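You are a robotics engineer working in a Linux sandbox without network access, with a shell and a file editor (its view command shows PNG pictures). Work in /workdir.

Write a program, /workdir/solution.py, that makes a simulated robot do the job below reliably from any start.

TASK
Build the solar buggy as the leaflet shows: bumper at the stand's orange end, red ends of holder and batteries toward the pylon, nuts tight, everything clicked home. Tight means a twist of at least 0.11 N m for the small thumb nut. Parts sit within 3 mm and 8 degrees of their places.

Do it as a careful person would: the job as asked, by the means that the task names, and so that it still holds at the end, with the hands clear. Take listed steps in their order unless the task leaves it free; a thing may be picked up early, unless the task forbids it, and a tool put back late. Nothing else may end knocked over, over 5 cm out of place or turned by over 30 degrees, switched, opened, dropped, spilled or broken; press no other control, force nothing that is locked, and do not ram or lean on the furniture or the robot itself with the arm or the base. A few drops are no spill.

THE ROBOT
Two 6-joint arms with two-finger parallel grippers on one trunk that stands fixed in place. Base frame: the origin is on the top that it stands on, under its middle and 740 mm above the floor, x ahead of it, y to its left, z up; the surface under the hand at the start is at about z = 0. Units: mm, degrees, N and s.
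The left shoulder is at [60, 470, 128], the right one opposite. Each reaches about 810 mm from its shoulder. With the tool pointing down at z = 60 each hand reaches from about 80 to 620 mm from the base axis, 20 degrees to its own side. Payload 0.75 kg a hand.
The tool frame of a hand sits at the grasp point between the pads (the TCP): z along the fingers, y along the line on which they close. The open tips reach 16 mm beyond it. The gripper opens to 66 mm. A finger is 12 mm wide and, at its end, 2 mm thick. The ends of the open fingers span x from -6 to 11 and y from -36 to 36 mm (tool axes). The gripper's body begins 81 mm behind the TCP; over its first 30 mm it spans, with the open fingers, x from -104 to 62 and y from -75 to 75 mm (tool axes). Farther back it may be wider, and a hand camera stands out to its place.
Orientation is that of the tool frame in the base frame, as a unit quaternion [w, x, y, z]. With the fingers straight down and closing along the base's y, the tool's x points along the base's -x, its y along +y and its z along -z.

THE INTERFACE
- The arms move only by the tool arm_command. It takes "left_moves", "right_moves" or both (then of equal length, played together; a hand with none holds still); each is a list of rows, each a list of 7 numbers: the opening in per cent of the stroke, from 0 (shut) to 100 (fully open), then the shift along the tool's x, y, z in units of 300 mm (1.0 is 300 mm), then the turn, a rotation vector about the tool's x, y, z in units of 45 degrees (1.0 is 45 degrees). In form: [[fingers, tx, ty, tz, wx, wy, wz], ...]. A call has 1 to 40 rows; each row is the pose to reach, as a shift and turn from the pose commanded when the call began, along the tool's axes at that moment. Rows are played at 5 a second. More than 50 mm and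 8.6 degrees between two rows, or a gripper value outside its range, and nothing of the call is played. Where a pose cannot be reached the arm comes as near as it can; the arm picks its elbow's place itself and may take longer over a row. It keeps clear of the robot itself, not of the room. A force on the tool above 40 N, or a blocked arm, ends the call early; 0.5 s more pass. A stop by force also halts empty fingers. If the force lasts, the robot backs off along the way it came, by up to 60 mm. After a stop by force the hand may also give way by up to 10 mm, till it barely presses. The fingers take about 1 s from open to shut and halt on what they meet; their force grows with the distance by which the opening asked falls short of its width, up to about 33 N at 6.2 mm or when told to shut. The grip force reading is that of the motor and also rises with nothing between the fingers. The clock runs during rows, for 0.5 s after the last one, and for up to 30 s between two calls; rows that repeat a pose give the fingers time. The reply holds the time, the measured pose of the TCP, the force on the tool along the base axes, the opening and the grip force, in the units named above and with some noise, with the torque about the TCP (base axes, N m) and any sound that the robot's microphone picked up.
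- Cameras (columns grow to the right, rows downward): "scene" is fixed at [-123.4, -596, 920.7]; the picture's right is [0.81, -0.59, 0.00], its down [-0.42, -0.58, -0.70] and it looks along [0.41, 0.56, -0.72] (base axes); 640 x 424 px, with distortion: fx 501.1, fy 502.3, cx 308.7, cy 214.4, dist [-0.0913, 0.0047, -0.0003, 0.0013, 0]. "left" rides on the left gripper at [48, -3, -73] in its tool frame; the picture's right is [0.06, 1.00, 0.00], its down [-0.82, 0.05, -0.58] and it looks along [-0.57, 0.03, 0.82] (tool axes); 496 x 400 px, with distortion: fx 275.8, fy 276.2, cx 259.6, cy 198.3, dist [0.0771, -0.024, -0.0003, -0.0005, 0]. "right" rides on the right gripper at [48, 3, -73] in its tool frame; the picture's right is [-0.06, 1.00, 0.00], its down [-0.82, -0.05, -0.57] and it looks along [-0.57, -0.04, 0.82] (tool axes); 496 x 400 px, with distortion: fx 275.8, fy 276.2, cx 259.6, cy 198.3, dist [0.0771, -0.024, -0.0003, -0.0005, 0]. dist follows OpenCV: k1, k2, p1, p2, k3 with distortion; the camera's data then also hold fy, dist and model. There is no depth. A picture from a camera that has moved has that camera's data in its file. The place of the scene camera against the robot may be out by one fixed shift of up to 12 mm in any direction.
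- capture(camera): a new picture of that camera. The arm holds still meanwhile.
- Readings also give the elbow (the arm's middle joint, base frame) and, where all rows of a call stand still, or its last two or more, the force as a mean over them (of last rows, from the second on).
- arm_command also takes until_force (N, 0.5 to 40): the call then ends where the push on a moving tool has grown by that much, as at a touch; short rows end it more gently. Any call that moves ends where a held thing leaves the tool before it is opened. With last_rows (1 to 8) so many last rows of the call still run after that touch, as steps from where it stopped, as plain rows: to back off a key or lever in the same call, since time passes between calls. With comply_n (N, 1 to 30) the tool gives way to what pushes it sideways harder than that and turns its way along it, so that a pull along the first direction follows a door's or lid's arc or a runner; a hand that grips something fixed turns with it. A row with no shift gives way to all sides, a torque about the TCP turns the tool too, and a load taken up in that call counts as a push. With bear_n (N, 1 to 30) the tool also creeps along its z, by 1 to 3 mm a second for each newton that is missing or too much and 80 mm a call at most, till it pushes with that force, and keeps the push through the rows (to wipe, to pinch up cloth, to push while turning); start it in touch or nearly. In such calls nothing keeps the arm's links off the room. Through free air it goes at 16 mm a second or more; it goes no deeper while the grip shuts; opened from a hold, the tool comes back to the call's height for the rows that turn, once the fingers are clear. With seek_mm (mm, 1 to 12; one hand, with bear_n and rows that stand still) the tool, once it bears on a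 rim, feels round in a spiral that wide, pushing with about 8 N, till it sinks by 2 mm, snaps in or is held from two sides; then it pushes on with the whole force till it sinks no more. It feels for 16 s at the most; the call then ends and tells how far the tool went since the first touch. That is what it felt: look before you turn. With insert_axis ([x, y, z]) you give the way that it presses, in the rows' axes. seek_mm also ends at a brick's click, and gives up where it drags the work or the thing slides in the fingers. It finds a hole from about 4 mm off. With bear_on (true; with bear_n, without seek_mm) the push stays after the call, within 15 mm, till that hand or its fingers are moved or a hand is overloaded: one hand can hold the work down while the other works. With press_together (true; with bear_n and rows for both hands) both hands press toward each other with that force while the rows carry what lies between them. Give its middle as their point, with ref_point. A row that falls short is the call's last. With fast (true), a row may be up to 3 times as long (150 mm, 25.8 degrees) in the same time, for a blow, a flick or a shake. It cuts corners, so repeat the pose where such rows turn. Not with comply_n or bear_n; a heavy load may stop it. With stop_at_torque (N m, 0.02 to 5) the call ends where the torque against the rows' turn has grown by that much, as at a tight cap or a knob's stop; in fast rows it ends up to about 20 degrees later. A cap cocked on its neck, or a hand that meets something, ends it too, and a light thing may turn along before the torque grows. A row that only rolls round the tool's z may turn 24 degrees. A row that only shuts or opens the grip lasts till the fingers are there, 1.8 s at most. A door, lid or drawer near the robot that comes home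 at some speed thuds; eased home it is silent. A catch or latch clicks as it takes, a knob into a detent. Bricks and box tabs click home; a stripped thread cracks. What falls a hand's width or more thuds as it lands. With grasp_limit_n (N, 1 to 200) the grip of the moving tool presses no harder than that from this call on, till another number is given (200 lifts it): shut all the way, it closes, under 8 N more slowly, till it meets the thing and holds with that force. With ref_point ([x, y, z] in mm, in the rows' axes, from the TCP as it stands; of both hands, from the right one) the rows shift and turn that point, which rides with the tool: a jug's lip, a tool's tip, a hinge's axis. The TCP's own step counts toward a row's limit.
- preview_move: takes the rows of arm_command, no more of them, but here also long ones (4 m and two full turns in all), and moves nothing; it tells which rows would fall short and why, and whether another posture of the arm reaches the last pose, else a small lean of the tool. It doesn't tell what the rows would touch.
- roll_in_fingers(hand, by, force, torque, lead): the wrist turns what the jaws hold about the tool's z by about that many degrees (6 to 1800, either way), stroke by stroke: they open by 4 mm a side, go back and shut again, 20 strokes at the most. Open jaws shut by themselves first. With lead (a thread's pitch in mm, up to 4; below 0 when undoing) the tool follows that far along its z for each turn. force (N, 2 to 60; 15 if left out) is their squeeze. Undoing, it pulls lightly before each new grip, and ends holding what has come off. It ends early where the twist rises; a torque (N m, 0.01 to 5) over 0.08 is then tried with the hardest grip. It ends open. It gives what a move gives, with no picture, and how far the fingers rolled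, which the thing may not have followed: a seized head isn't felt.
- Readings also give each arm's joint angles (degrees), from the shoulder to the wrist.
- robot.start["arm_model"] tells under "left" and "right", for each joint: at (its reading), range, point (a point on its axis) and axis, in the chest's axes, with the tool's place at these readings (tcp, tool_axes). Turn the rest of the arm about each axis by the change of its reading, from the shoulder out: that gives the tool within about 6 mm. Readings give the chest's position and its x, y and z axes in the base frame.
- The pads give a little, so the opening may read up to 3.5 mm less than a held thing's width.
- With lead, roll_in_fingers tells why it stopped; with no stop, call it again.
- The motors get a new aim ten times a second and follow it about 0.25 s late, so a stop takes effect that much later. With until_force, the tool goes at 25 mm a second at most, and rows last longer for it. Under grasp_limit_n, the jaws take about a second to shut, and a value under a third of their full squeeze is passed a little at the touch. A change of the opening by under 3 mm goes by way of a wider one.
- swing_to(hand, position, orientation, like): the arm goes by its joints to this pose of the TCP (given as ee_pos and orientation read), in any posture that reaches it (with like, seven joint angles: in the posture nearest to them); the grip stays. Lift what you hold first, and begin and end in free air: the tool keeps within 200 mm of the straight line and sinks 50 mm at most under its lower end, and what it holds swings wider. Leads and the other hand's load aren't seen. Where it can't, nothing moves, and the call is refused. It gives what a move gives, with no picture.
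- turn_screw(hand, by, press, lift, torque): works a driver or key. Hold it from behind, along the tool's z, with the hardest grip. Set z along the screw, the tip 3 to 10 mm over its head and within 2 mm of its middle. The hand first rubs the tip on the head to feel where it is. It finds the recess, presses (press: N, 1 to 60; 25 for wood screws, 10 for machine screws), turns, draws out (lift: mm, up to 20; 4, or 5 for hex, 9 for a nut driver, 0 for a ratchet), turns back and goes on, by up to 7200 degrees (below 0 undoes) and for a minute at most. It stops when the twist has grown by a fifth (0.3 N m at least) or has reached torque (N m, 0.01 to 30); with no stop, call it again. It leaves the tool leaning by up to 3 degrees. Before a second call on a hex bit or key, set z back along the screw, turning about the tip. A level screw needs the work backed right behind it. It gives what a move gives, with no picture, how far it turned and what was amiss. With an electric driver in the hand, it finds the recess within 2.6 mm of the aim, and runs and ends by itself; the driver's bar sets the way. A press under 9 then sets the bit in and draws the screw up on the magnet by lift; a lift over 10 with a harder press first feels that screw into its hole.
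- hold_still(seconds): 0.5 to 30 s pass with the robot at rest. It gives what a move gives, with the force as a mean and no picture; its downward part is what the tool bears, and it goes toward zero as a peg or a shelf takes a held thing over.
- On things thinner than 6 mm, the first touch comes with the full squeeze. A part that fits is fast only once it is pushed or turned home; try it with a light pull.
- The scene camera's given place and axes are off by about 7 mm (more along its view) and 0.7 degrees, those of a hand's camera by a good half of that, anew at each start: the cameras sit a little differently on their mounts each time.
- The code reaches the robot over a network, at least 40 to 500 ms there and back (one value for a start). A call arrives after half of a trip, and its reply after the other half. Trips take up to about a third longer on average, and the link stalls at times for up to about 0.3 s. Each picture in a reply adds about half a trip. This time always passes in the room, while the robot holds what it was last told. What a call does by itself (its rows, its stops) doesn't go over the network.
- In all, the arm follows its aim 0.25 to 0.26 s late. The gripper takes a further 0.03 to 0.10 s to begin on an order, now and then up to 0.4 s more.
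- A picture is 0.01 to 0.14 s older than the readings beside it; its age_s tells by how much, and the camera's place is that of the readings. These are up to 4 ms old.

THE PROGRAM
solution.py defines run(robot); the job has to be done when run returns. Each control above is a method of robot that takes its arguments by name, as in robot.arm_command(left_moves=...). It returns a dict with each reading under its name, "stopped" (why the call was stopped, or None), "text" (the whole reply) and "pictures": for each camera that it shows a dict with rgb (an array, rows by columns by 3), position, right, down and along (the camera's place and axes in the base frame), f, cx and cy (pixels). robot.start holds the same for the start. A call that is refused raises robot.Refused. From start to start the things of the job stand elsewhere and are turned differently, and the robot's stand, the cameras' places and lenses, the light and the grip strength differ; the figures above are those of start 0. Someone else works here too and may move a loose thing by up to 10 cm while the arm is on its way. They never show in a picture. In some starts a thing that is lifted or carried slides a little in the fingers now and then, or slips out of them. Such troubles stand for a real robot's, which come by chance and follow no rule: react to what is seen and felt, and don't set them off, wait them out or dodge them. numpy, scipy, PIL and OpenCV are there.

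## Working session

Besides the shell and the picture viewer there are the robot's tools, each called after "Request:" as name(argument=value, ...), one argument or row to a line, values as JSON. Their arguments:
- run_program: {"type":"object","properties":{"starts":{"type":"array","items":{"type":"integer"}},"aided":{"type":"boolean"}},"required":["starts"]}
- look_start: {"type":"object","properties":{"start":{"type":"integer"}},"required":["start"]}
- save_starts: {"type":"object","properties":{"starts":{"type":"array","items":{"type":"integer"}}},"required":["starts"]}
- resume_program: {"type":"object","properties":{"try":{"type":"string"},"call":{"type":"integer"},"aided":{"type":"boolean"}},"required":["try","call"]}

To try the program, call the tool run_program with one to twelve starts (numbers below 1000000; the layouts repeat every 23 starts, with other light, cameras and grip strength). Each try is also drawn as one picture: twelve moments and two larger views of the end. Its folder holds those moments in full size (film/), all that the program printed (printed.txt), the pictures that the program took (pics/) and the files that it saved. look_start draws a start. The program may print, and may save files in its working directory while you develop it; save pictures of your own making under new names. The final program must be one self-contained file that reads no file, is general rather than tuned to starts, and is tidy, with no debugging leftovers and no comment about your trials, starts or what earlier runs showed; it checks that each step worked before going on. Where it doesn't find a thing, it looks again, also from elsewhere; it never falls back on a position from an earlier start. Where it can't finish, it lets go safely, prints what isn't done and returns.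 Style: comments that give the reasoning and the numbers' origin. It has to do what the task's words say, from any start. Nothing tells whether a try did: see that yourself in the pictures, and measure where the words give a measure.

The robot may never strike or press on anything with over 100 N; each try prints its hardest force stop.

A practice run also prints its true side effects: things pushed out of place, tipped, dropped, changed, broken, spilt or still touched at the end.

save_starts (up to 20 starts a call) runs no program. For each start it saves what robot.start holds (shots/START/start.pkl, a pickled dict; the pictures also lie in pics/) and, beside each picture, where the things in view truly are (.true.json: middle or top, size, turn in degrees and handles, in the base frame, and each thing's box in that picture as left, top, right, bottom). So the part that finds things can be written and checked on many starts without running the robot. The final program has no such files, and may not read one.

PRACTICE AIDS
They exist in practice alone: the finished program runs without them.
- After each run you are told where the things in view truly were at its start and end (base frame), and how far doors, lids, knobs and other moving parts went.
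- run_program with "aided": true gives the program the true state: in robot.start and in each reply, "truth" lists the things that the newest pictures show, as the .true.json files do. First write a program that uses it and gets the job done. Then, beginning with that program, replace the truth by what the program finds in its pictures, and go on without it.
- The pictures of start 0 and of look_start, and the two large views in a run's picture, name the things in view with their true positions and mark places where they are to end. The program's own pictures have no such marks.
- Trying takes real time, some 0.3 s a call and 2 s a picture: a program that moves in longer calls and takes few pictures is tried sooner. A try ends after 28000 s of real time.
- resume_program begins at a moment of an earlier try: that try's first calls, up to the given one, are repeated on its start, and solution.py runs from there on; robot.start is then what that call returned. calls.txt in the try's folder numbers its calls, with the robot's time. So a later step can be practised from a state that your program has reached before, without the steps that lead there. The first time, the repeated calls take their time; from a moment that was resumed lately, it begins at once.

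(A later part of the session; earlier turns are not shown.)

```bash
cd /workdir; cat src/g_plan.py
```

```text
# ------------------------------------------------------------------ the job
# The leaflet's steps in their order. Seats are poses in the chassis's frame.

class Step:
    """lead_in: how far out of its seat a part is clear of what it goes onto. It goes in along its own -z."""

    def __init__(self, kind, seat, lead_in, clicks=True):
        self.kind, self.seat, self.lead_in, self.clicks = kind, seat, lead_in, clicks


PANEL_SEAT = DECK + 36
CRADLE = DECK + 60.3
STEPS = [
    Step(CHASSIS, np.eye(4), 6, False),
    *(Step(AXLE, shift(x, 0, 10.8 - WHEEL), 12.5, False) for x in (FRONT_AXLE, REAR_AXLE)),
    *(Step(KEEPER, shift(x, 0, BLOCK_TOP), 5.5) for x in (FRONT_AXLE, REAR_AXLE)),
    Step(BUMPER, shift(BUMPER_PEGS, 0, DECK), 9.3),
    Step(SWITCH, shift(SWITCH_POCKET, 0, DECK), 5.4),
    Step(HOLDER, shift(BAY, 0, DECK), 7.8),
    *(Step(BATTERY, shift(BAY, y, DECK + 2.2), 15.5) for y in (15.2, -15.2)),
    *(Step(SPACER, shift(BAY + x, 0, DECK), POST_TOP - DECK, False) for x in (POST, -POST)),
    Step(PANEL, shift(BAY, 0, PANEL_SEAT), POST_TOP - PANEL_SEAT, False),
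    *(Step(NUT, shift(BAY + x, 0, PANEL_SEAT + 3.5), POST_TOP - PANEL_SEAT - 3.5, False) for x in (POST, -POST)),
    Step(PYLON, shift(PYLON_POCKET, 0, DECK), 7.8),
    Step(MOTOR, shift(PYLON_POCKET, 0, CRADLE), 6.7, False),
    Step(CLIP, shift(PYLON_POCKET, 0, CRADLE), 7),
    Step(PROPELLER, shift(PYLON_POCKET - 17.5, 0, CRADLE + 7.5) @ spin("y", -90), 6.5),
]


class Pinch:
    """Two faces to hold a part by: their middle, the heading of the line between them, and their distance."""

    def __init__(self, middle, yaw, width, cost=0.0, frame=np.eye(4), reaches=(9, 6, 4, 2), leans=range(-180, 180, 10)):
        self.frame = frame @ pose(middle) @ spin("z", yaw - 90)
        self.width, self.cost, self.reaches, self.leans = width, cost, reaches, leans


def all_round(middle, width, cost=0.0, **options):
    return [Pinch(middle, yaw, width, cost, **options) for yaw in range(0, 180, 15)]


PINCHES = {
    CHASSIS: [Pinch((BAY + x, 0, 5), 90, 58, abs(x) / 20, reaches=(4, 3, 2)) for x in (0, -20, 20)]
    + [Pinch((BAY, y, 7.5), 90, 2.6, 6, reaches=(3.5,)) for y in (27.7, -27.7)],
    AXLE: [Pinch((0, 0, WHEEL), 0, 12, 0, AXLE.rolled(a), reaches=(5, 4, 3)) for a in range(0, 180, 15)],
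    KEEPER: [Pinch((0, 0, 5), 0, 24, reaches=(4, 3, 2)), Pinch((0, 0, 5), 90, 56, 3, reaches=(4, 3, 2))],
    BUMPER: [Pinch((x, 0, 9), 90, 56, abs(x) / 4) for x in (0, 2, -2)] + [Pinch((0, 0, 8), 0, 14)],
    SWITCH: [Pinch((0, 0, 11), 90, 22, reaches=(2.5,)), Pinch((0, 0, 11), 0, 12, reaches=(2.5,))],
    HOLDER: [Pinch((x, 0, 5.5), 90, 15, reaches=(3, 2)) for x in (17.5, -17.5)]
    + [Pinch((x, 0, 4.5), 90, 50, 3, reaches=(3, 2)) for x in (18, -18)]
    + [Pinch((0, y, 9), 0, 59, 3, reaches=(6, 4)) for y in (15, -15)],
    BATTERY: [Pinch((0, 0, 7), 90, 14, 0, BATTERY.rolled(a), reaches=(5, 4, 3)) for a in range(0, 180, 15)]
    + [Pinch((0, 0, 7), 0, 50, 3, reaches=(5, 4))],
    SPACER: all_round((0, 0, 27), 14),
    PANEL: [Pinch((x, 0, 1.7), 90, 56, abs(x) / 10, reaches=(5, 3, 1)) for x in (0, -15, 15)],
    NUT: all_round((0, 0, 8), 20.6, reaches=(4, 3)),
    PYLON: [Pinch((0, 0, 62), 90, 28, reaches=(9, 6)), Pinch((0, 0, 62), 0, 31.6, reaches=(9, 6))],
    MOTOR: [Pinch((0, 0, 7.5), 90, 19.8, reaches=(5, 4, 3))],
    CLIP: [Pinch((0, 0, 13), 90, 27), Pinch((0, 0, 14), 0, 11.8, 2)],
    PROPELLER: [Pinch((0, 0, 10), yaw, 21, reaches=(1.6,), leans=(0, 10, -10)) for yaw in (28, 118)],
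}


# ------------------------------------------------------------------ planning

PAD_X = 3.6  # the middle of a fingertip along the tool's x
HOVER = 55.0  # from this far back the camera sees a part whole and the fingers are clear of it
ROBOT = Thing(Kind("robot", rod("z", (0, 0), (0, 45), 62, "grey") + rod("z", (0, 0), (45, 800), 30, "grey") + mirrored(
    rod("z", (60, 470), (0, 30), 125, "black") + rod("z", (60, 470), (30, 200), 70, "black"), "y"), "black", 360), np.eye(4))


# Rail, camera, the bracket opposite it (two boxes) and wrist, as ranges of the tool's x, y and z.
HAND_BLOCKS = (((-37, 37), (-76, 76), (-106, -80)), ((37, 63), (-14, 14), (-96, -68)), ((-116, -85), (-27, 27), (-125, -95)),
               ((-85, -30), (-27, 27), (-137, -106)), ((-30, 30), (-30, 30), (-240, -106)))


def surface_points(x, y, z, step):
    grid = np.stack(np.meshgrid(*(np.linspace(a, b, 2 + int((b - a) / step)) for a, b in (x, y, z)), indexing="ij"), -1)
    inner = np.zeros(grid.shape[:3], bool)
    inner[1:-1, 1:-1, 1:-1] = True
    return grid[~inner]


@functools.lru_cache(None)
def hand_points(opening):
    """Points on the hand as rows of x, y, z and the extra room that each is given."""
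    rows, table = [], np.array(FINGER[::-1], float)
    for z in [16, 13, 10, 7, 4, 0, -4, -8, -12, -16, -20, -26, -32, -39, -46, -54, -62, -70, -78]:
        x0, x1, thick = (np.interp(z, table[:, 0], table[:, k]) for k in (1, 2, 3))
        ring = surface_points((x0, x1), (opening / 2, opening / 2 + thick), (z, z), 3.5 if z > -21 else 7)
        rows += [np.c_[np.unique(ring, axis=0) * [1, side, 1], np.full(len(ring) // 2, np.interp(z, (-60, 0), (3, 0)))]
                 for side in (-1, 1)]
    for block in HAND_BLOCKS:
        points = surface_points(*block, 14)
        rows.append(np.c_[points, np.full(len(points), 5)])
    return np.concatenate(rows)


class Room:
    """Tells how near points come to the things and the clutter on the table."""

    def __init__(self, things, layers):
        self.things, self.layers, self._openings = things, layers, {}

    @staticmethod
    def layered(heights):
        """For each 6 mm of height: how far it is to the nearest clutter that rises above it."""
        return np.array([(np.minimum(cv2.distanceTransform(np.uint8(heights <= z), cv2.DIST_L2, 5), 99) - 0.5) * GRID
                         for z in range(0, 102, 6)])

    def distances(self, points, enough):
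        """Each point's distance from the nearest obstacle, up to enough."""
        cells = ((points - [GRID_X[0, 0] - GRID / 2, GRID_Y[0, 0] - GRID / 2, 0]) / [GRID, GRID, 6]).astype(int)
        i, j, k = np.clip(cells, 0, np.array(self.layers.shape)[[1, 2, 0]] - 1).T
        least = np.minimum(self.layers[k, i, j], enough)
        low, high, farthest = points.min(0), points.max(0), np.max(enough)
        for thing in self.things:
            centre = thing.centre()
            if np.linalg.norm(centre - np.clip(centre, low, high)) < thing.solid.radius + farthest:
                local = apply(inverse(thing.pose), points)
                near = np.maximum(local - thing.solid.high, thing.solid.low - local).max(1) < least
                if near.any():
                    least[near] = np.minimum(least[near], thing.solid.distance(local[near]))
        return least

    def hand_clearance(self, tool, opening, enough):
        hand = hand_points(round(opening))
        points, extra = apply(tool, hand[:, :3]), hand[:, 3]
        if (points[:, 2] - extra).min() < 0.9:
            return -9.0
        return (self.distances(points, extra + enough) - extra).min()

    def widest_opening(self, tool, width):
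        """The opening that leaves the fingers most room between the part and its neighbours, and that room."""
        key = width, (np.r_[tool[:3, 3] * 3, tool[:3, 1:3].ravel() * 100].round() + 0).tobytes()
        if key not in self._openings:
            best, clear = (-9.0, width), self.hand_clearance(tool, width, 4)
            for play in sorted({min(play, (STROKE - width) / 2) for play in (1.9, 2.8, 4, 6)}) if clear > 0 else ():
                clear = min(clear, self.hand_clearance(tool, width + 2 * play, 4))
                if clear < best[0]:
                    break
                best = min(clear, play - 0.5), width + 2 * play
            self._openings[key] = best[::-1]
        return self._openings[key]


class Grasp:
    """A pose of the tool in the part's frame."""

    def __init__(self, kind, pinch, t, cost):
        self.kind, self.pinch, self.width, self.pose, self.cost = kind, pinch, pinch.width, t, cost

    def fits(self):
        """Whether the hand is clear of the part itself."""
        hand, solid = hand_points(round(self.width + 3)), self.kind.solid
        points = apply(self.pose, hand[:, :3])
        near = np.maximum(points - solid.high, solid.low - points).max(1) < 10
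        return not near.any() or (solid.distance(points[near]) - hand[near, 3]).min() > 0.3


@functools.lru_cache(None)
def grasps(kind):
    """All ways to put the fingers on the part's pinches."""
    # A nut has to sit on the axis that the hand rolls about.
    x = 0 if kind is NUT else -PAD_X
    return [Grasp(kind, pinch, pinch.frame @ spin("y", lean) @ DOWN @ spin("z", flip) @ shift(x, 0, reach - 16),
                  pinch.cost + 0.4 * (pinch.reaches[0] - reach))
            for pinch in PINCHES[kind] for lean in pinch.leans for flip in (0, 180) for reach in pinch.reaches]


UP = np.array([0, 0, 1.0])


def awkwardness(arm, tools, widths, out=UP, most_lean=56):
    """A cost for each tool pose from the joints' limits and its lean against out; inf where it's out of the question."""
    cost = np.full(tools.shape[:-2], np.inf)
    lean = np.degrees(np.arccos(np.clip(-tools[..., :3, 2] @ out, -1, 1)))
    tips = (tools[..., 2, 3] + 16 * tools[..., 2, 2] + PAD_X * tools[..., 2, 0] - 5 * np.abs(tools[..., 2, 0])
            - (widths / 2 + 4) * np.abs(tools[..., 2, 1]))
    chosen = (lean < most_lean) & (tips > 0.9)
    margin = np.minimum(*(arm.margin(arm.roughly(tools[chosen] @ shift(z=-back))) for back in (0, HOVER)))
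    cost[chosen] = np.where(margin > 0, (lean[chosen] / 15) ** 2 + 12 / (np.abs(margin) + 4), np.inf)
    return cost


class Stance:
    """An arm with its hand round a part at t: the opening to use, and a cost."""

    def __init__(self, arm, grasp, t, opening, cost):
        self.arm, self.grasp, self.part, self.opening, self.cost = arm, grasp, t, opening, cost


def stance(arm, grasp, t, room, way_out=45 * UP):
    """Checks a grasp on a part at t, which comes or goes by the shift way_out. None where it won't do."""
    tool = t @ grasp.pose
    cost = awkwardness(arm, tool[None], grasp.width, unit(way_out))[0]
    if np.isinf(cost) or arm.margin(arm.roughly(pose(way_out) @ tool)) < 0 or not grasp.fits:
        return None
    opening, clear = room.widest_opening(tool, grasp.width)
    if clear < 0.5 or any(room.hand_clearance(other, opening, 1) < 0.5 for other in (tool @ shift(z=-HOVER), pose(way_out) @ tool)):
        return None
    return Stance(arm, grasp, t, opening, cost + 6 / (clear + 0.5) - 1.3)


class Planner:
    """Chooses arm and grasp for a step, with a stop on the table where no one grasp serves both ends."""

    def __init__(self, arms, step, frame, room):
        self.arms, self.step, self.kind, self.room = arms, step, step.kind, room
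        if self.kind is PROPELLER:  # it may sit on its shaft at any angle
            rolls = [spin("z", a) for a in range(0, 90, 15)]
        else:
            rolls = [self.kind.rolled(a) for a in range(0, 360, 15)] if self.kind.axis else [np.eye(4)]
        self.seats = np.array([frame @ step.seat @ twin @ roll for twin in self.kind.twins for roll in rolls])
        self.out = (frame @ step.seat)[:3, 2]
        self.grasps = grasps(self.kind)
        self.poses, self.widths, self.costs = (np.array([getattr(grasp, name) for grasp in self.grasps])
                                               for name in ("pose", "width", "cost"))
        self.seat_costs = self.bounds(self.seats[:, None], self.out, 3 if self.kind is NUT else 56)
        self._ends = {}

    def bounds(self, t, *lean_limits):
        """The least that each arm's grasps can cost on a part at t."""
        return np.array([awkwardness(arm, t @ self.poses, self.widths, *lean_limits) for arm in self.arms])

    def end(self, a, k):
        """The best stance for seating the part with arm a and grasp k."""
        if (a, k) not in self._ends:
            best = None
            for seat in np.argsort(self.seat_costs[a, :, k], kind="stable")[:8]:
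                if self.seat_costs[a, seat, k] < (best.cost - 0.2 if best else np.inf):
                    option = stance(self.arms[a], self.grasps[k], self.seats[seat], self.room, self.out * (self.step.lead_in + 25))
                    best = option if option and (not best or option.cost < best.cost) else best
            self._ends[a, k] = best
        return self._ends[a, k]

    def cheapest(self, bounds, check, count=1, tries=300):
        """Checks arms and grasps in the order of their bounds; gives the best (cost, ...) that check returns."""
        found = []
        for index in np.argsort(bounds, axis=None, kind="stable"):
            a, k = np.unravel_index(index, bounds.shape)
            if not tries or bounds[a, k] >= (found[count - 1][0] - 0.3 if len(found) >= count else np.inf):
                break
            if self.grasps[k].fits:
                tries, result = tries - 1, check(a, k)
                found = sorted(found + [result], key=lambda entry: entry[0]) if result else found
        return found[:count]

    def direct(self, t):
        """(cost, stance at the start, stance at the seat) for a part at t, or None."""
        def check(a, k):
            end = self.end(a, k)
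            start = end and stance(self.arms[a], self.grasps[k], t, self.room)
            return start and (self.costs[k] + start.cost + 2 * end.cost, start, end)
        return next(iter(self.cheapest(self.costs + self.bounds(t) + 2 * self.seat_costs.min(1), check)), None)

    def free_spots(self):
        """Places on the table with room for the part, and a cost that is lower where there is more."""
        spots = np.array([(x, y, 0) for x in range(110, 500, 20) for y in range(-360, 361, 20)], float)
        room = np.min([self.room.distances(spots + [0, 0, z], 200.0) for z in (3, 14, 35)], 0)
        spare = room - np.linalg.norm((self.kind.solid.high - self.kind.solid.low)[:2]) / 2 * (0.4 if self.kind is CHASSIS else 1)
        return spots[spare > 10], 60 / np.minimum(spare[spare > 10], 50)

    def stopover(self, t, rest, held=None):
        """(cost, stance at the start, stance on the table) that leaves the part lying in rest, well placed to go on.

        held: the stance of a hand that already has the part."""
        level = np.array([on_table(0, 0, yaw) @ rest.pose for yaw in range(0, 360, 30)])

        def leans(lying):
            """What each grasp's lean costs on a part that lies so."""
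            usable = np.isfinite(np.min([self.bounds(on_table(330, y, yaw) @ lying).min(0) for y in (250, -250) for yaw in (0, 90)], 0))
            return np.where(usable, (np.degrees(np.arccos(np.clip(-(lying @ self.poses)[:, 2, 2], -1, 1))) / 15) ** 2, np.inf)
        lying = leans(rest.pose)

        def first(a, k):
            start = stance(self.arms[a], self.grasps[k], t, self.room)
            return start and (self.costs[k] + start.cost + lying[k], start, lying[k])

        def last(a, k):
            end = self.end(a, k)
            return end and (self.costs[k] + 2 * end.cost + lying[k], end, lying[k])
        legs = [[(0, held, 0)] if held else self.cheapest(self.costs + self.bounds(t) + lying, first, 10)]
        if rest is self.kind.rests[0]:
            legs.append(self.cheapest(self.costs + 2 * self.seat_costs.min(1) + lying, last, 10))
        spots, crowding = self.free_spots()
        if not all(legs) or not len(spots):
            return None
        places = np.array([pose(spot) for spot in spots])[:, None] @ level
        costs = [np.array([cost - lean + awkwardness(leg.arm, places @ leg.grasp.pose, leg.grasp.width) for cost, leg, lean in options])
                 for options in legs]
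        bounds = sum(cost.min(0) for cost in costs) + crowding[:, None]
        outline = apply(pose(self.kind.solid.middle), surface_points(*np.outer(self.kind.solid.high - self.kind.solid.low, [-0.5, 0.5]), 12))
        for index in np.argsort(bounds, axis=None, kind="stable")[:150]:
            i, j = np.unravel_index(index, bounds.shape)
            if np.isfinite(bounds[i, j]) and self.room.distances(apply(places[i, j], outline), 8.0).min() > 7:
                chosen = [options[cost[:, i, j].argmin()][1] for options, cost in zip(legs, costs)]
                there = [stance(leg.arm, leg.grasp, places[i, j], self.room) for leg in chosen]
                if all(there):
                    return bounds[i, j], chosen[0], there[0]
        return None
```

```bash
cd /workdir; cat src/h_table.py
```

```text
# ----------------------------------------------------------------- the table

# Hand poses for a look at the whole table: x, y to the arm's own side, z, heading and tilt.
SURVEY = ((260, 400, 240, 0, 5), (130, 210, 250, 0, 5), (270, 200, 250, 0, 5), (400, 230, 250, 0, 5),
          (490, 330, 240, 0, -8), (420, 380, 240, 70, 0), (420, 300, 230, -80, 5), (380, 150, 210, -90, 5),
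          (230, 170, 230, -90, 5), (300, 90, 190, -150, 0), (200, 330, 220, -100, 10))
PARK = (250, 400, 240, 0, 0)
LIKELY = 0.3  # the likeness from which a candidate is taken to be the part


class Lost(Exception):
    """The job can't go on."""


def hand_pose(arm, x, y, z, yaw, tilt):
    return on_table(x, arm.side * y, arm.side * yaw, z) @ spin("y", tilt) @ DOWN


class Table:
    """Knows where everything is, and takes the hands about between the things."""

    def __init__(self, robot):
        self.robot = robot
        self.arms = [Arm(robot, name) for name in ("left", "right")]
        self.stand = self.buggy = None
        self.leaflets, self.loose, self.layers = [], [], Room.layered(0 * GRID_X)
        self.busy = None

    def things(self, *without):
        return [thing for thing in [self.stand, self.buggy] + self.leaflets + self.loose if thing and thing not in without]

    def room(self, *without):
        return Room(self.things(*without) + [ROBOT], self.layers)

    def picture(self, arm):
        return self.robot.capture(camera=arm.name)["pictures"][arm.name]

    def look(self, arm, gap=0.0):
        return Shot(arm, arm.q, max(arm.gap, gap), self.picture(arm))

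    def survey(self):
        """Looks at the whole table, calibrates cameras and arms on what it sees, and charts the parts."""
        shots = []
        for arm in self.arms:
            arm.take(self.robot.hold_still(seconds=0.5))
            arm.glide(arm.solve(hand_pose(arm, *PARK)))
        for arm in self.arms:
            taken = []
            for view in SURVEY:
                arm.glide(arm.solve(hand_pose(arm, *view)))
                taken.append((arm.q, self.picture(arm)))
            arm.glide(arm.solve(hand_pose(arm, *PARK)))
            arm.gains, arm.mount, _ = calibrate_camera([picture for _, picture in taken], arm.mount, arm.gap)
            shots += [Shot(arm, q, arm.gap, picture) for q, picture in taken]
        self.chart(shots)

    def chart(self, shots):
        self.stand, chassis = (find_landmark(shots, kind) for kind in (STAND, CHASSIS))
        if not self.stand or not chassis:
            raise Lost("the stand or the chassis is nowhere to be seen")
        self.loose = [chassis]
        adjust(self.arms, shots, 6)
        resight(shots, self.things(), self.things(), 3)
        adjust(self.arms, shots)
        self.leaflets = find_leaflets(shots)
        for kind in PARTS[1:]:
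            for _ in range(kind.count):
                for likeness, thing in find(shots, kind, self.things(), kind.rests[:1])[:1]:
                    if likeness > LIKELY:
                        self.loose.append(thing)
                        resight(shots, [thing], self.things(), 4)
                        adjust(self.arms, shots, 3)
        resight(shots, [self.stand] + self.loose, self.things(), 2)
        adjust(self.arms, shots)
        self.leaflets = find_leaflets(shots)
        self.heights = clutter(shots, self.things())
        self.layers = Room.layered(self.heights)

    def use(self, arm):
        """One arm works at a time; the other waits at its own side."""
        if self.busy not in (None, arm):
            self.travel(self.busy, hand_pose(self.busy, *PARK))
        self.busy = arm

    def travel(self, arm, target, load=np.zeros((0, 3))):
        """Takes the hand, with a load given as points in the tool frame, to the target by a clear way."""
        goal, room, hand = arm.solve(target), self.room(), hand_points(round(arm.opening))[::3]
        if arm.margin(goal) < -3:
            raise Trouble("a pose is beyond the %s arm's reach" % arm.name)
        points, extra = np.vstack([hand[:, :3], load]), np.r_[hand[:, 3], np.zeros(len(load))]

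        def clearance(q):
            there = apply(arm.tool(q), points)
            return (np.minimum(room.distances(there, extra + 25), there[:, 2]) - extra).min()
        ends = [(arm.tool(q)[:3, 3], clearance(q) - 1) for q in (arm.q, goal)]

        def shortfall(way):
            """By how much the way comes closer to anything than 20 mm, or than its ends do nearby."""
            worst = 0.0
            for a, b in zip([arm.q] + way, way):
                for share in np.linspace(0, 1, 2 + int(np.abs(b - a) @ [450, 450, 400, 200, 250, 100] / 25)):
                    q = a + (b - a) * share
                    wanted = min(20, *(clear + 0.25 * np.linalg.norm(arm.tool(q)[:3, 3] - end) for end, clear in ends))
                    worst = max(worst, wanted - clearance(q))
            return worst
        raised, high = np.array([0, -6, 0, 0, 0, 0]) * DEG, arm.solve(hand_pose(arm, 270, 230, 250, 0, 0))
        best = None
        for via, (up, down) in itertools.product((0, 1), ((0, 0), (1, 1), (2, 2), (4, 1), (1, 4), (4, 4))):
            middle = [np.r_[high[:5], (arm.q[5] + goal[5]) / 2]] * via
            way = [arm.q + up * raised] * (up > 0) + middle + [goal + down * raised] * (down > 0) + [goal]
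            best = min(best or (np.inf, way), (shortfall(way), way), key=lambda pair: pair[0])
            if best[0] <= 0:
                break
        note("travel", len(best[1]), best[0])  # dev
        if best[0] > 12:
            raise Trouble("there is no clear way for the %s arm" % arm.name)
        for q in best[1]:
            arm.glide(q, rest=2 if q is goal else 0)

    def look_around(self, point, distance=210.0, count=4):
        """Pictures of a place from well different sides."""
        room, options = self.room(), {arm: [] for arm in self.arms}
        for arm, yaw, tilt in itertools.product(self.arms, range(0, 360, 30), (-10, 10, 30)):
            axes = (spin("z", yaw) @ DOWN @ spin("y", -tilt))[:3, :3]
            ray = axes @ (-0.31, 0, 0.95)  # through the upper half of the picture, which the fingers leave free
            tool = pose(point - distance * ray - axes @ arm.mount[:3, 3], axes)
            if arm.margin(arm.roughly(tool)) > 4 and room.hand_clearance(tool, STROKE, 20) > 15:
                options[arm].append((tool, ray))
        arm = max(self.arms, key=lambda a: len(options[a]))
        chosen = sorted(options[arm], key=lambda option: option[1][2])[:1]
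        while len(chosen) < min(count, len(options[arm])):
            chosen.append(max(options[arm], key=lambda option: min(angle_between(option[1], ray) for _, ray in chosen)))
        return self.tour(arm, sorted((tool for tool, _ in chosen), key=lambda tool: arm.roughly(tool)[5]))

    def tour(self, arm, tools):
        self.use(arm)
        arm.opening, shots = STROKE, []
        for tool in tools:
            self.travel(arm, tool)
            shots.append(self.look(arm))
        return shots

    def search(self, kind, near):
        """Finds a part that isn't where it was: first round the place near, then on the whole table."""
        shots = []
        for everywhere in (False, True)[near is None:]:
            if everywhere:
                for arm in self.arms:
                    shots += self.tour(arm, [hand_pose(arm, *view) for view in SURVEY])
            else:
                shots += self.look_around(np.r_[near[:2], 10])
            candidates = find(shots, kind, self.things(), kind.rests)
            note("search", kind.name, [(round(l, 2), t.centre().round().tolist(), kind.rests.index(t.rest)) for l, t in candidates[:3]])  # dev
            if candidates and candidates[0][0] > (LIKELY if everywhere else 0.45):
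                self.loose.append(candidates[0][1])
                return
        raise Lost("the %s is nowhere to be seen" % kind.name)
```

```bash
cd /workdir; cat src/i_build.py; cat exp/dev.py exp/steps.py build.py
```

```text
# ------------------------------------------------------------------ building

STOPOVER_COST = 8.0
BARE_STAND = Kind("stand", moved(STAND.pieces, shift(z=-STAND_TOP)), "wood orange", 360, raised=STAND_TOP)
PADS = shift(PAD_X, 0, 12)  # where the fingers touch a part
THREAD, PITCH = 4.5, 0.8  # a nut drops onto its M5 post until it is this far from home
TWIST = 0.16  # N m: the 0.11 asked for, with room for the error of the torque reading
STROKE_END = 140.0  # the wrist rolls from minus this to plus this, well within its range


class Load:
    """A part in the fingers: its pose in the tool frame, and that pose's covariance."""

    def __init__(self, arm, grasp, t, rest):
        self.arm, self.grasp, self.kind, self.pose, self.rest = arm, grasp, grasp.kind, t, rest
        self.outline = surface_points(*zip(self.kind.solid.low, self.kind.solid.high), 15)
        self.covariance = self.spread([0.8, 0.5, 0.8], [0.7, 1.5, 0.7])
        self.mask = self.edges = None

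    def points(self):
        return apply(self.pose, self.outline)

    def spread(self, mm, degrees):
        """Covariance from standard deviations at the pads, along the tool's axes."""
        pinched = carry_twist(inverse(PADS) @ self.pose)
        return pinched @ spread(mm, degrees) @ pinched.T

    def is_held(self):
        return self.grasp.width - 5 < self.arm.gap < self.grasp.width + 3

    def check(self):
        if not self.is_held():
            raise Trouble("the %s has left the fingers" % self.kind.name)

    def has_slid(self, view):
        """The camera rides on the hand, so a part that sits firm keeps its edges on the same rows."""
        self.check()
        edges = view.level_edges()
        match = {rows: np.corrcoef(self.edges, np.roll(edges, -rows, 0)[self.mask])[0, 1] for rows in range(-12, 13)}
        return match[0] < max(0.2, 0.5 * max(match.values()))

    def measure(self, shot, others, plain=False):
        """Sees how the part sits in the fingers. plain: only the table is behind it, so all its edges can be trusted."""
        self.check()
        if self.mask is not None and not self.has_slid(shot.view):
            return note("steady", shot=shot, held=self.pose)  # dev
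            return
        to_camera, scene = inverse(self.arm.mount), shot.scene(others)
        # A part slides mostly along the fingers, or swings between the pads.
        tries = [(0, self.covariance, 3, 0.07)] * (self.mask is None)
        tries += [(0, self.covariance + self.spread([1.2, 0.3, 3], [0.7, 3, 0.7]), 14, 0.03)]
        tries += [(swing, self.spread([3, 0.5, 3], [1.5, 8, 1.5]), 14, 0) for swing in (0, -14, 14) if plain]
        fits = []
        for swing, covariance, reach, favour in tries:
            guess = to_camera @ PADS @ spin("y", swing) @ inverse(PADS) @ self.pose
            found = fit(shot.view, self.kind.solid, guess, covariance, reach, scene)
            fits.append((found.quality + favour, found, covariance))
        _, found, covariance = max(fits, key=lambda entry: entry[0])
        seen = self.arm.mount @ found.pose
        change = twist_between(PADS, seen @ inverse(self.pose) @ PADS)  # dev
        note("in hand" if self.mask is None else "SLID", np.array([f[1].quality for f in fits]), found.runs, change[:3], change[3:] / DEG, shot=shot, held=seen)  # dev
        self.pose, self.covariance = seen, np.linalg.inv(np.linalg.inv(covariance) + found.information / 2)
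        self.mask = shot.covered([Thing(self.kind, shot.tool() @ seen)]) & (cv2.erode(shot.view.free, np.ones((9, 1))) > 0)
        self.edges = shot.view.level_edges()[self.mask]


class Builder(Table):
    def __init__(self, robot):
        super().__init__(robot)
        self.built, self.load, self.last_seen = [], None, None

    def frame(self):
        return self.buggy.pose if self.buggy else self.stand.pose @ shift(z=STAND_TOP)

    def planner(self, step, *without):
        return Planner(self.arms, step, self.frame(), self.room(*without))

    def plan(self, step):
        """The cheapest way on: (thing, stance at the start, stance at the end, the rest there or None for the seat)."""
        options, upright = [], step.kind.rests[0]
        for thing in self.loose:
            if thing.kind is step.kind:
                planner = self.planner(step, thing)
                direct = planner.direct(thing.pose)
                options += [(*direct, thing, None)] if direct else []
                if not direct or direct[0] > 2 * STOPOVER_COST:
                    stop = planner.stopover(thing.pose, upright)
                    options += [(stop[0] + STOPOVER_COST, *stop[1:], thing, upright)] if stop else []
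        if not options:
            raise Lost("no way to bring the %s to its place" % step.kind.name)
        cost, start, end, thing, rest = min(options, key=lambda option: option[0])
        note("plan", step.kind.name, start.arm.name, rest is None, cost, thing.pose[:2, 3], start.opening, end.opening, np.degrees(np.arccos(-np.array([(s.part @ s.grasp.pose)[2, 2] for s in (start, end)]))), start.grasp.pose[:3, 3])  # dev
        return thing, start, end, rest

    def confirm(self, arm, thing):
        """Looks at a part that is about to be picked; gives its pose as this arm sees it."""
        shot = self.look(arm)
        found = shot.sight(thing, self.things(), 2, 3)
        seen = shot.camera() @ found.pose
        note("hover", found.quality, found.likeness, found.runs, (seen - thing.pose)[:3, 3], shot=shot, thing=thing.pose)  # dev
        if found.quality < 0.53:
            raise Trouble("the %s isn't where it was" % thing.kind.name)
        thing.pose = laid_down(thing, seen).pose
        return pose(seen[:3, 3], thing.pose[:3, :3])

    def pick(self, thing, start):
        arm, grasp = start.arm, start.grasp
        self.use(arm)
        arm.opening = start.opening
        self.travel(arm, start.part @ grasp.pose @ shift(z=-HOVER))
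        self.loose.remove(thing)
        self.last_seen = thing.centre()
        arm.line(self.confirm(arm, thing) @ grasp.pose @ shift(z=-22), 10)
        part = self.confirm(arm, thing)
        target = part @ grasp.pose
        arm.settle(target @ shift(z=-16), target[:3, 2], within=0.6)
        arm.line(target, 4)
        if thing.kind is PROPELLER:  # only 2 mm of the hub's wall rise above the blades, so the tips rest on these
            arm.line(target @ shift(z=2), 2, touching=True)
        note("at grasp", twist_between(target, arm.tool())[:3])  # dev
        arm.grip(0, grasp_limit_n=200)
        held = inverse(arm.tool()) @ part
        note("shut", arm.gap, grasp.width, twist_between(target, arm.tool())[:3])  # dev
        self.load = Load(arm, grasp, shift(y=-apply(held, grasp.pinch.frame[:3, 3])[1]) @ held, thing.rest)
        if not self.load.is_held():
            raise Trouble("the fingers missed the %s" % thing.kind.name)
        arm.line(shift(z=45) @ arm.tool(), 12)
        self.load.measure(self.look(arm, grasp.width), self.things(), plain=True)

    def put_down(self, end, rest):
        load, arm = self.load, self.load.arm
        self.travel(arm, shift(z=35) @ end.part @ inverse(load.pose), load.points())
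        load.measure(self.look(arm, load.grasp.width), self.things(), plain=True)
        target = end.part @ inverse(load.pose)
        arm.line(shift(z=5) @ target, 10)
        arm.line(shift(z=-1) @ target, 2, touching=True)
        note("put down", twist_between(target, arm.tool())[:3])  # dev
        self.loose.append(laid_down(Thing(load.kind, np.eye(4), rest), arm.tool() @ load.pose))
        self.let_go(end.opening)

    def let_go(self, opening):
        arm, self.load = self.busy, None
        was = arm.tool()
        arm.grip(opening)
        note("opened", twist_between(was, arm.tool())[:3], arm.gap)  # dev
        arm.line(was @ shift(z=-HOVER), 10)

    def frame_in(self, shot, *extra):
        """The chassis's pose as this arm sees it, or, before it is on the stand, the place for it."""
        base = self.buggy or Thing(BARE_STAND, self.frame())
        others = [*extra] + self.things(None if self.buggy else self.stand)
        found = shot.sight(base, others, 1.5, 0.7)
        if found.quality < 0.5:
            found = max(found, shot.sight(base, others, 4, 2), key=lambda f: f.quality)
        frame = shot.camera() @ found.pose
        change = twist_between(base.pose, frame)  # dev
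        note("base", found.quality, found.runs, change[:3], change[3:] / DEG, shot=shot, frame=frame)  # dev
        if found.quality < 0.42:
            raise Trouble("the %s can't be made out" % base.kind.name)
        return frame

    def aim(self, seat, shot):
        """The tool's pose for a seated part, from one picture of both the part and what it goes onto."""
        held = Thing(self.load.kind, shot.tool() @ self.load.pose)
        return self.frame_in(shot, held) @ seat @ inverse(self.load.pose)

    def line_up(self, step, seat, out):
        """Brings the part to just before its seat's mouth. Gives the tool's pose for a seated part, or None if it slid."""
        load, arm = self.load, self.load.arm
        above = arm.tool()
        if step.kind is CHASSIS:  # it hides the stand, so the look is taken from beside it
            arm.line(pose(-50 * np.sign(self.frame()[0, 1]) * self.frame()[:3, 1]) @ above)
        shot = self.look(arm, load.grasp.width)
        load.measure(shot, self.things())
        target = self.aim(seat, shot)
        if step.kind is CHASSIS:
            arm.line(above)
        for _ in range(3):
            arm.settle(pose((step.lead_in + 4) * out) @ target, -out)
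            shot = self.look(arm, load.grasp.width)
            if load.has_slid(shot.view):
                return note("slid near the seat", shot=shot, held=load.pose)  # dev
                return None
            if step.kind is not CHASSIS:
                target = self.aim(seat, shot)
            off = arm.tool()[:3, 3] - target[:3, 3]
            note("off", off, twist_between(target, arm.tool())[3:] / DEG, shot=shot, held=load.pose)  # dev
            if np.linalg.norm(np.cross(off, out)) < 0.7 and np.linalg.norm(twist_between(target, arm.tool())[3:]) < 2 * DEG:
                break
        return target

    def push_home(self, step, target, out):
        """Pushes the part in; tells whether it went home. If not, it is left free of its seat."""
        load, arm = self.load, self.load.arm
        arm.sounds = ""
        depth = THREAD if step.kind is NUT else 0.0

        def short():
            return (arm.tool()[:3, 3] - target[:3, 3]) @ out

        def entered():
            return short() < step.lead_in - 2.5

        def home():
            return "snap" in arm.sounds or not step.clicks and short() < depth + 1.3

        def move(height, speed):
            arm.line(pose((height - short()) * out) @ arm.tool(), speed, touching=True)
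            note("moved", height, arm.tool()[:3, 3] - target[:3, 3], arm.force, arm.sounds)  # dev

        def press(force, seek=None):
            if not home():
                arm.seek(force, -out, seek) if seek else arm.push(-force * unit(out + 0.3 * UP))
                note("sought" if seek else "pressed", force, arm.tool()[:3, 3] - target[:3, 3], arm.force, arm.gap, arm.sounds)  # dev
        arm.line(pose(max(step.lead_in - 6, -1.0) * out) @ target, 2, touching=True)
        note("in", arm.tool()[:3, 3] - target[:3, 3], arm.force, arm.gap, arm.sounds)  # dev
        if not entered():
            press(14, seek=3)
        if entered() and not home() and step.lead_in > 6:
            move(depth - 1, 3)
        if entered() and step.clicks:  # a catch takes 6 to 14 N
            press(14)
            press(24)
        if entered() and not home() and step.kind is not PROPELLER:
            # Held askew, it jams; the seat sets it straight once the grip is eased.
            if not step.clicks:
                press(10, seek=2)
            if not home():
                arm.grip(load.grasp.width + 3)
                note("eased", arm.tool()[:3, 3] - target[:3, 3], arm.sounds)  # dev
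                arm.grip(0)
                press(20, seek=2)
        # A catch may still take as the push ends, and pulling on would then lift the whole buggy.
        for _ in range(2):
            if not home():
                move(short() + 2.5, 1)
        return home()

    def screw_down(self, step, seat, opening):
        """Runs a nut down its thread stroke by stroke, and tightens it."""
        load, arm = self.load, self.load.arm
        self.load, left = None, THREAD
        for _ in range(16):
            arm.grip(opening)
            arm.roll(-STROKE_END, 23)
            shot = self.look(arm)
            nut = shift(z=max(left, 0)) @ seat
            post = self.frame_in(shot, Thing(NUT, self.frame() @ nut))
            own = shot.sight(Thing(NUT, post @ nut), self.things(), 1.5, 1)  # dev
            note("nut", left, own.quality, (inverse(post @ seat) @ shot.camera() @ own.pose)[:3, 3], arm.tool()[:3, 3] - (post @ seat @ load.grasp.pose)[:3, 3], [(t["centre"], t["yaw"]) for t in SPY.truth if "nut" in t["name"] and t["centre"][2] > 50])  # dev
            post = NUT.nearest_twin(post @ seat, arm.tool() @ inverse(load.grasp.pose))
            arm.settle(shift(z=1.5) @ post @ load.grasp.pose, within=0.5)
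            # With a light grip the fingers slip before a fast stroke can strain the thread.
            arm.grip(0, grasp_limit_n=10)
            stopped = arm.roll(STROKE_END, 15, stop_at_torque=0.07)
            left -= PITCH * (arm.q[5] / DEG + STROKE_END) / 360
            note("stroke", stopped, arm.q[5] / DEG, arm.gap, arm.tool()[:3, 3] - (post @ load.grasp.pose)[:3, 3])  # dev
            if stopped and arm.q[5] < (STROKE_END - 40) * DEG:
                arm.grip(0, grasp_limit_n=200)
                before = arm.q[5] / DEG
                tight = arm.roll(min(before + 100, STROKE_END), 2.6, stop_at_torque=TWIST)
                note("tighten", tight, arm.q[5] / DEG - before, arm.force)  # dev
                if tight:
                    return
        raise Lost("a nut turns without getting tight")

    def seat(self, step, end):
        load, arm = self.load, self.load.arm
        seat, out = inverse(self.frame()) @ end.part, (self.frame() @ step.seat)[:3, 2]
        ready = pose((step.lead_in + 25) * out) @ end.part
        self.travel(arm, ready @ inverse(load.pose), load.points())
        for _ in range(4):
            target = self.line_up(step, seat, out)
            if target is not None and self.push_home(step, target, out):
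                break
            arm.line(ready @ inverse(load.pose), 5)
        else:
            raise Trouble("the %s won't go into its place" % step.kind.name)
        if step.kind is NUT:
            self.screw_down(step, seat, end.opening)
        self.add(step, seat)
        self.let_go(end.opening)
        shot = self.look(arm)
        frame = self.frame_in(shot)
        own = fit(shot.view, step.kind.solid, inverse(shot.camera()) @ frame @ seat, spread(1.5, 2), 5, [])  # dev
        change = twist_between(frame @ seat, shot.camera() @ own.pose)  # dev
        note("seated", own.quality, change[:3], change[3:] / DEG)  # dev
        self.buggy.pose = laid_down(self.buggy, frame).pose

    def add(self, step, seat):
        self.built.append((step, seat))
        pieces = [piece for done, t in self.built for piece in moved(done.kind.pieces, t)]
        self.buggy = Thing(Kind("buggy", pieces, "teal", 360, raised=STAND_TOP), self.frame())

    def recover(self, step):
        """After a trouble: backs off, and lays a part that is still held on the table."""
        arm, load = self.busy, self.load
        if load:
            self.last_seen = apply(arm.tool() @ load.pose, load.kind.solid.middle)
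        if load and not load.is_held():
            self.load, load = None, None
        arm.line(shift(z=40) @ arm.tool(), 10)
        if load:
            held = Stance(arm, Grasp(load.kind, load.grasp.pinch, inverse(load.pose), 0), None, None, 0)
            self.put_down(self.planner(step).stopover(None, load.rest, held)[2], load.rest)

    def perform(self, step):
        """Does one step of the leaflet, with fresh attempts where something goes wrong."""
        for _ in range(4):
            try:
                to_do = sum(other.kind is step.kind for other in STEPS[len(self.built):])
                while sum(thing.kind is step.kind for thing in self.loose) < to_do:
                    self.search(step.kind, self.last_seen)
                thing, start, end, rest = self.plan(step)
                self.pick(thing, start)
                if not rest:
                    return self.seat(step, end)
                self.put_down(end, rest)
            except Trouble as trouble:
                print("%s; trying again" % trouble)
                note("TROUBLE", trouble, self.busy.tool()[:3, 3])  # dev
                self.recover(step)
        raise Lost("the %s couldn't be fitted" % step.kind.name)

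import pickle,time,zlib,base64,traceback
np.set_printoptions(precision=2,suppress=True,linewidth=250)
class Spy:
    def __init__(s,robot,n=0):
        s.robot,s.n,s.start,s.Refused,s.t,s.recs=robot,n,robot.start,robot.Refused,0,[];s.truth=[];s.log=open('log.txt','w');s.raw=open('raw.txt','w');s.t0=time.time()
    def __getattr__(s,name):
        def call(**k):
            r=getattr(s.robot,name)(**k);s.n+=1;s.truth=r.get('truth') or s.truth;s.t=r.get('time_s',s.t)
            if name!='capture':
                o={a:b for a,b in k.items() if not a.endswith('_moves')}
                s.raw.write(f"#{s.n} {name} {o} {[(a,len(b),np.round(b[-1],3).tolist()) for a,b in k.items() if a.endswith('_moves')]}\n{r.get('text')}\n");s.raw.flush()
                odd={a:b for a,b in r.items() if not a.startswith(('left','right','chest','time_s','text','pictures','truth')) and b}
                if r.get('stopped') or r.get('heard'): note('   !',r.get('heard') or '',(r.get('stopped') or '')[:150])
            return r
        return call
SPY=None
def fmt(v):
    return f'{v:.2f}' if isinstance(v,(float,np.floating)) else str(np.round(v,2)+0) if isinstance(v,np.ndarray) else str(v)
def note(*a,**k):
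    if SPY is None: return
    SPY.log.write(f'{SPY.n} '+' '.join(map(fmt,a))+'\n');SPY.log.flush()
    if k:
        if 'shot' in k: s=k.pop('shot');k.update(arm=s.arm.name,q=s.q,gap=s.gap)
        SPY.recs.append(dict(k,n=SPY.n,what=a[0],built=len(B.built),kind=STEPS[min(len(B.built),len(STEPS)-1)].kind.name))
ALLK={k.name:k for k in PARTS+[STAND]}
def dump(b):
    th=lambda t:(t.kind.name,t.pose,t.kind.rests.index(t.rest))
    return dict(n=SPY.n,arms=[{k:v for k,v in a.__dict__.items() if k!='robot'} for a in b.arms],stand=th(b.stand),loose=[th(t) for t in b.loose],frame=b.frame(),
        leaflets=[(2*l.solid.high[1],l.pose) for l in b.leaflets],heights=b.heights.astype(np.uint8),built=[(STEPS.index(s),t) for s,t in b.built],busy=b.arms.index(b.busy) if b.busy else None)
def restore_builder(robot,d):
    b=Builder.__new__(Builder);b.robot=robot;b.arms=[]
    for v in d['arms']:
        a=Arm.__new__(Arm);a.__dict__.update(v);a.robot=robot;a.sounds='';b.arms.append(a)
    th=lambda n,p,r:Thing(ALLK[n],p,ALLK[n].rests[r])
    b.stand=th(*d['stand']);b.loose=[th(*x) for x in d['loose']];b.leaflets=[Thing(leaflet(w),p) for w,p in d['leaflets']]
    b.heights=d['heights'].astype(np.float32);b.layers=Room.layered(b.heights);b.built=[];b.buggy=None;b.busy=None if d['busy'] is None else b.arms[d['busy']]
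    b.load=b.last_seen=None
    for i in d['built']: b.add(*((STEPS[i],STEPS[i].seat) if isinstance(i,int) else (STEPS[i[0]],i[1])))
    if b.buggy: b.buggy.pose=d['frame']
    return b
def save(name):
    pickle.dump(dump(B),open(f'state_{name}.pkl','wb'));pickle.dump(SPY.recs,open('recs.pkl','wb'))
def begin(robot):
    global SPY,B
    if STATE:
        d=pickle.loads(zlib.decompress(base64.b64decode(STATE)));SPY=Spy(robot,d['n']);B=restore_builder(SPY,d)
    else:
        SPY=Spy(robot);B=Builder(SPY);B.survey();save(0)
        note('chart',[(t.kind.name,*t.pose[:2,3].round().astype(int).tolist()) for t in B.loose])
    return B
def run(robot):
    try:
        b=begin(robot)
        for step in STEPS[len(b.built):LAST]:
            note('=====',len(b.built),step.kind.name,'t',round(SPY.t),'real',round(time.time()-SPY.t0))
            b.perform(step);save(len(b.built))
    except Exception:
        note(traceback.format_exc()[-900:]);pickle.dump(SPY.recs,open('recs.pkl','wb'))
"""build.py                       -> final solution (dev lines stripped)
build.py exp/x.py [last] [run state]  -> dev solution, optionally resuming from runs/<run>/state_<state>.pkl"""
import glob,sys,re,pickle,zlib,base64
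src=''.join(open(f).read() for f in sorted(glob.glob('src/[a-y]_*.py')))
if len(sys.argv)==1:
    src=open('src/_head.py').read()+src+open('src/z_run.py').read()
    src=''.join(l for l in src.splitlines(True) if not l.rstrip().endswith('# dev'))
else:
    state=None
    if len(sys.argv)>3:
        raw=open(glob.glob(f'runs/{sys.argv[3]}*')[0]+f'/state_{sys.argv[4]}.pkl','rb').read();state=base64.b64encode(zlib.compress(raw));print('resume call',pickle.loads(raw)['n'])
    src+=f'\nSTATE={state!r}\nLAST={int(sys.argv[2]) if len(sys.argv)>2 else 99}\n'+open('exp/dev.py').read()+open(sys.argv[1]).read()
open('solution.py','w').write(src);compile(src,'s','exec')
```

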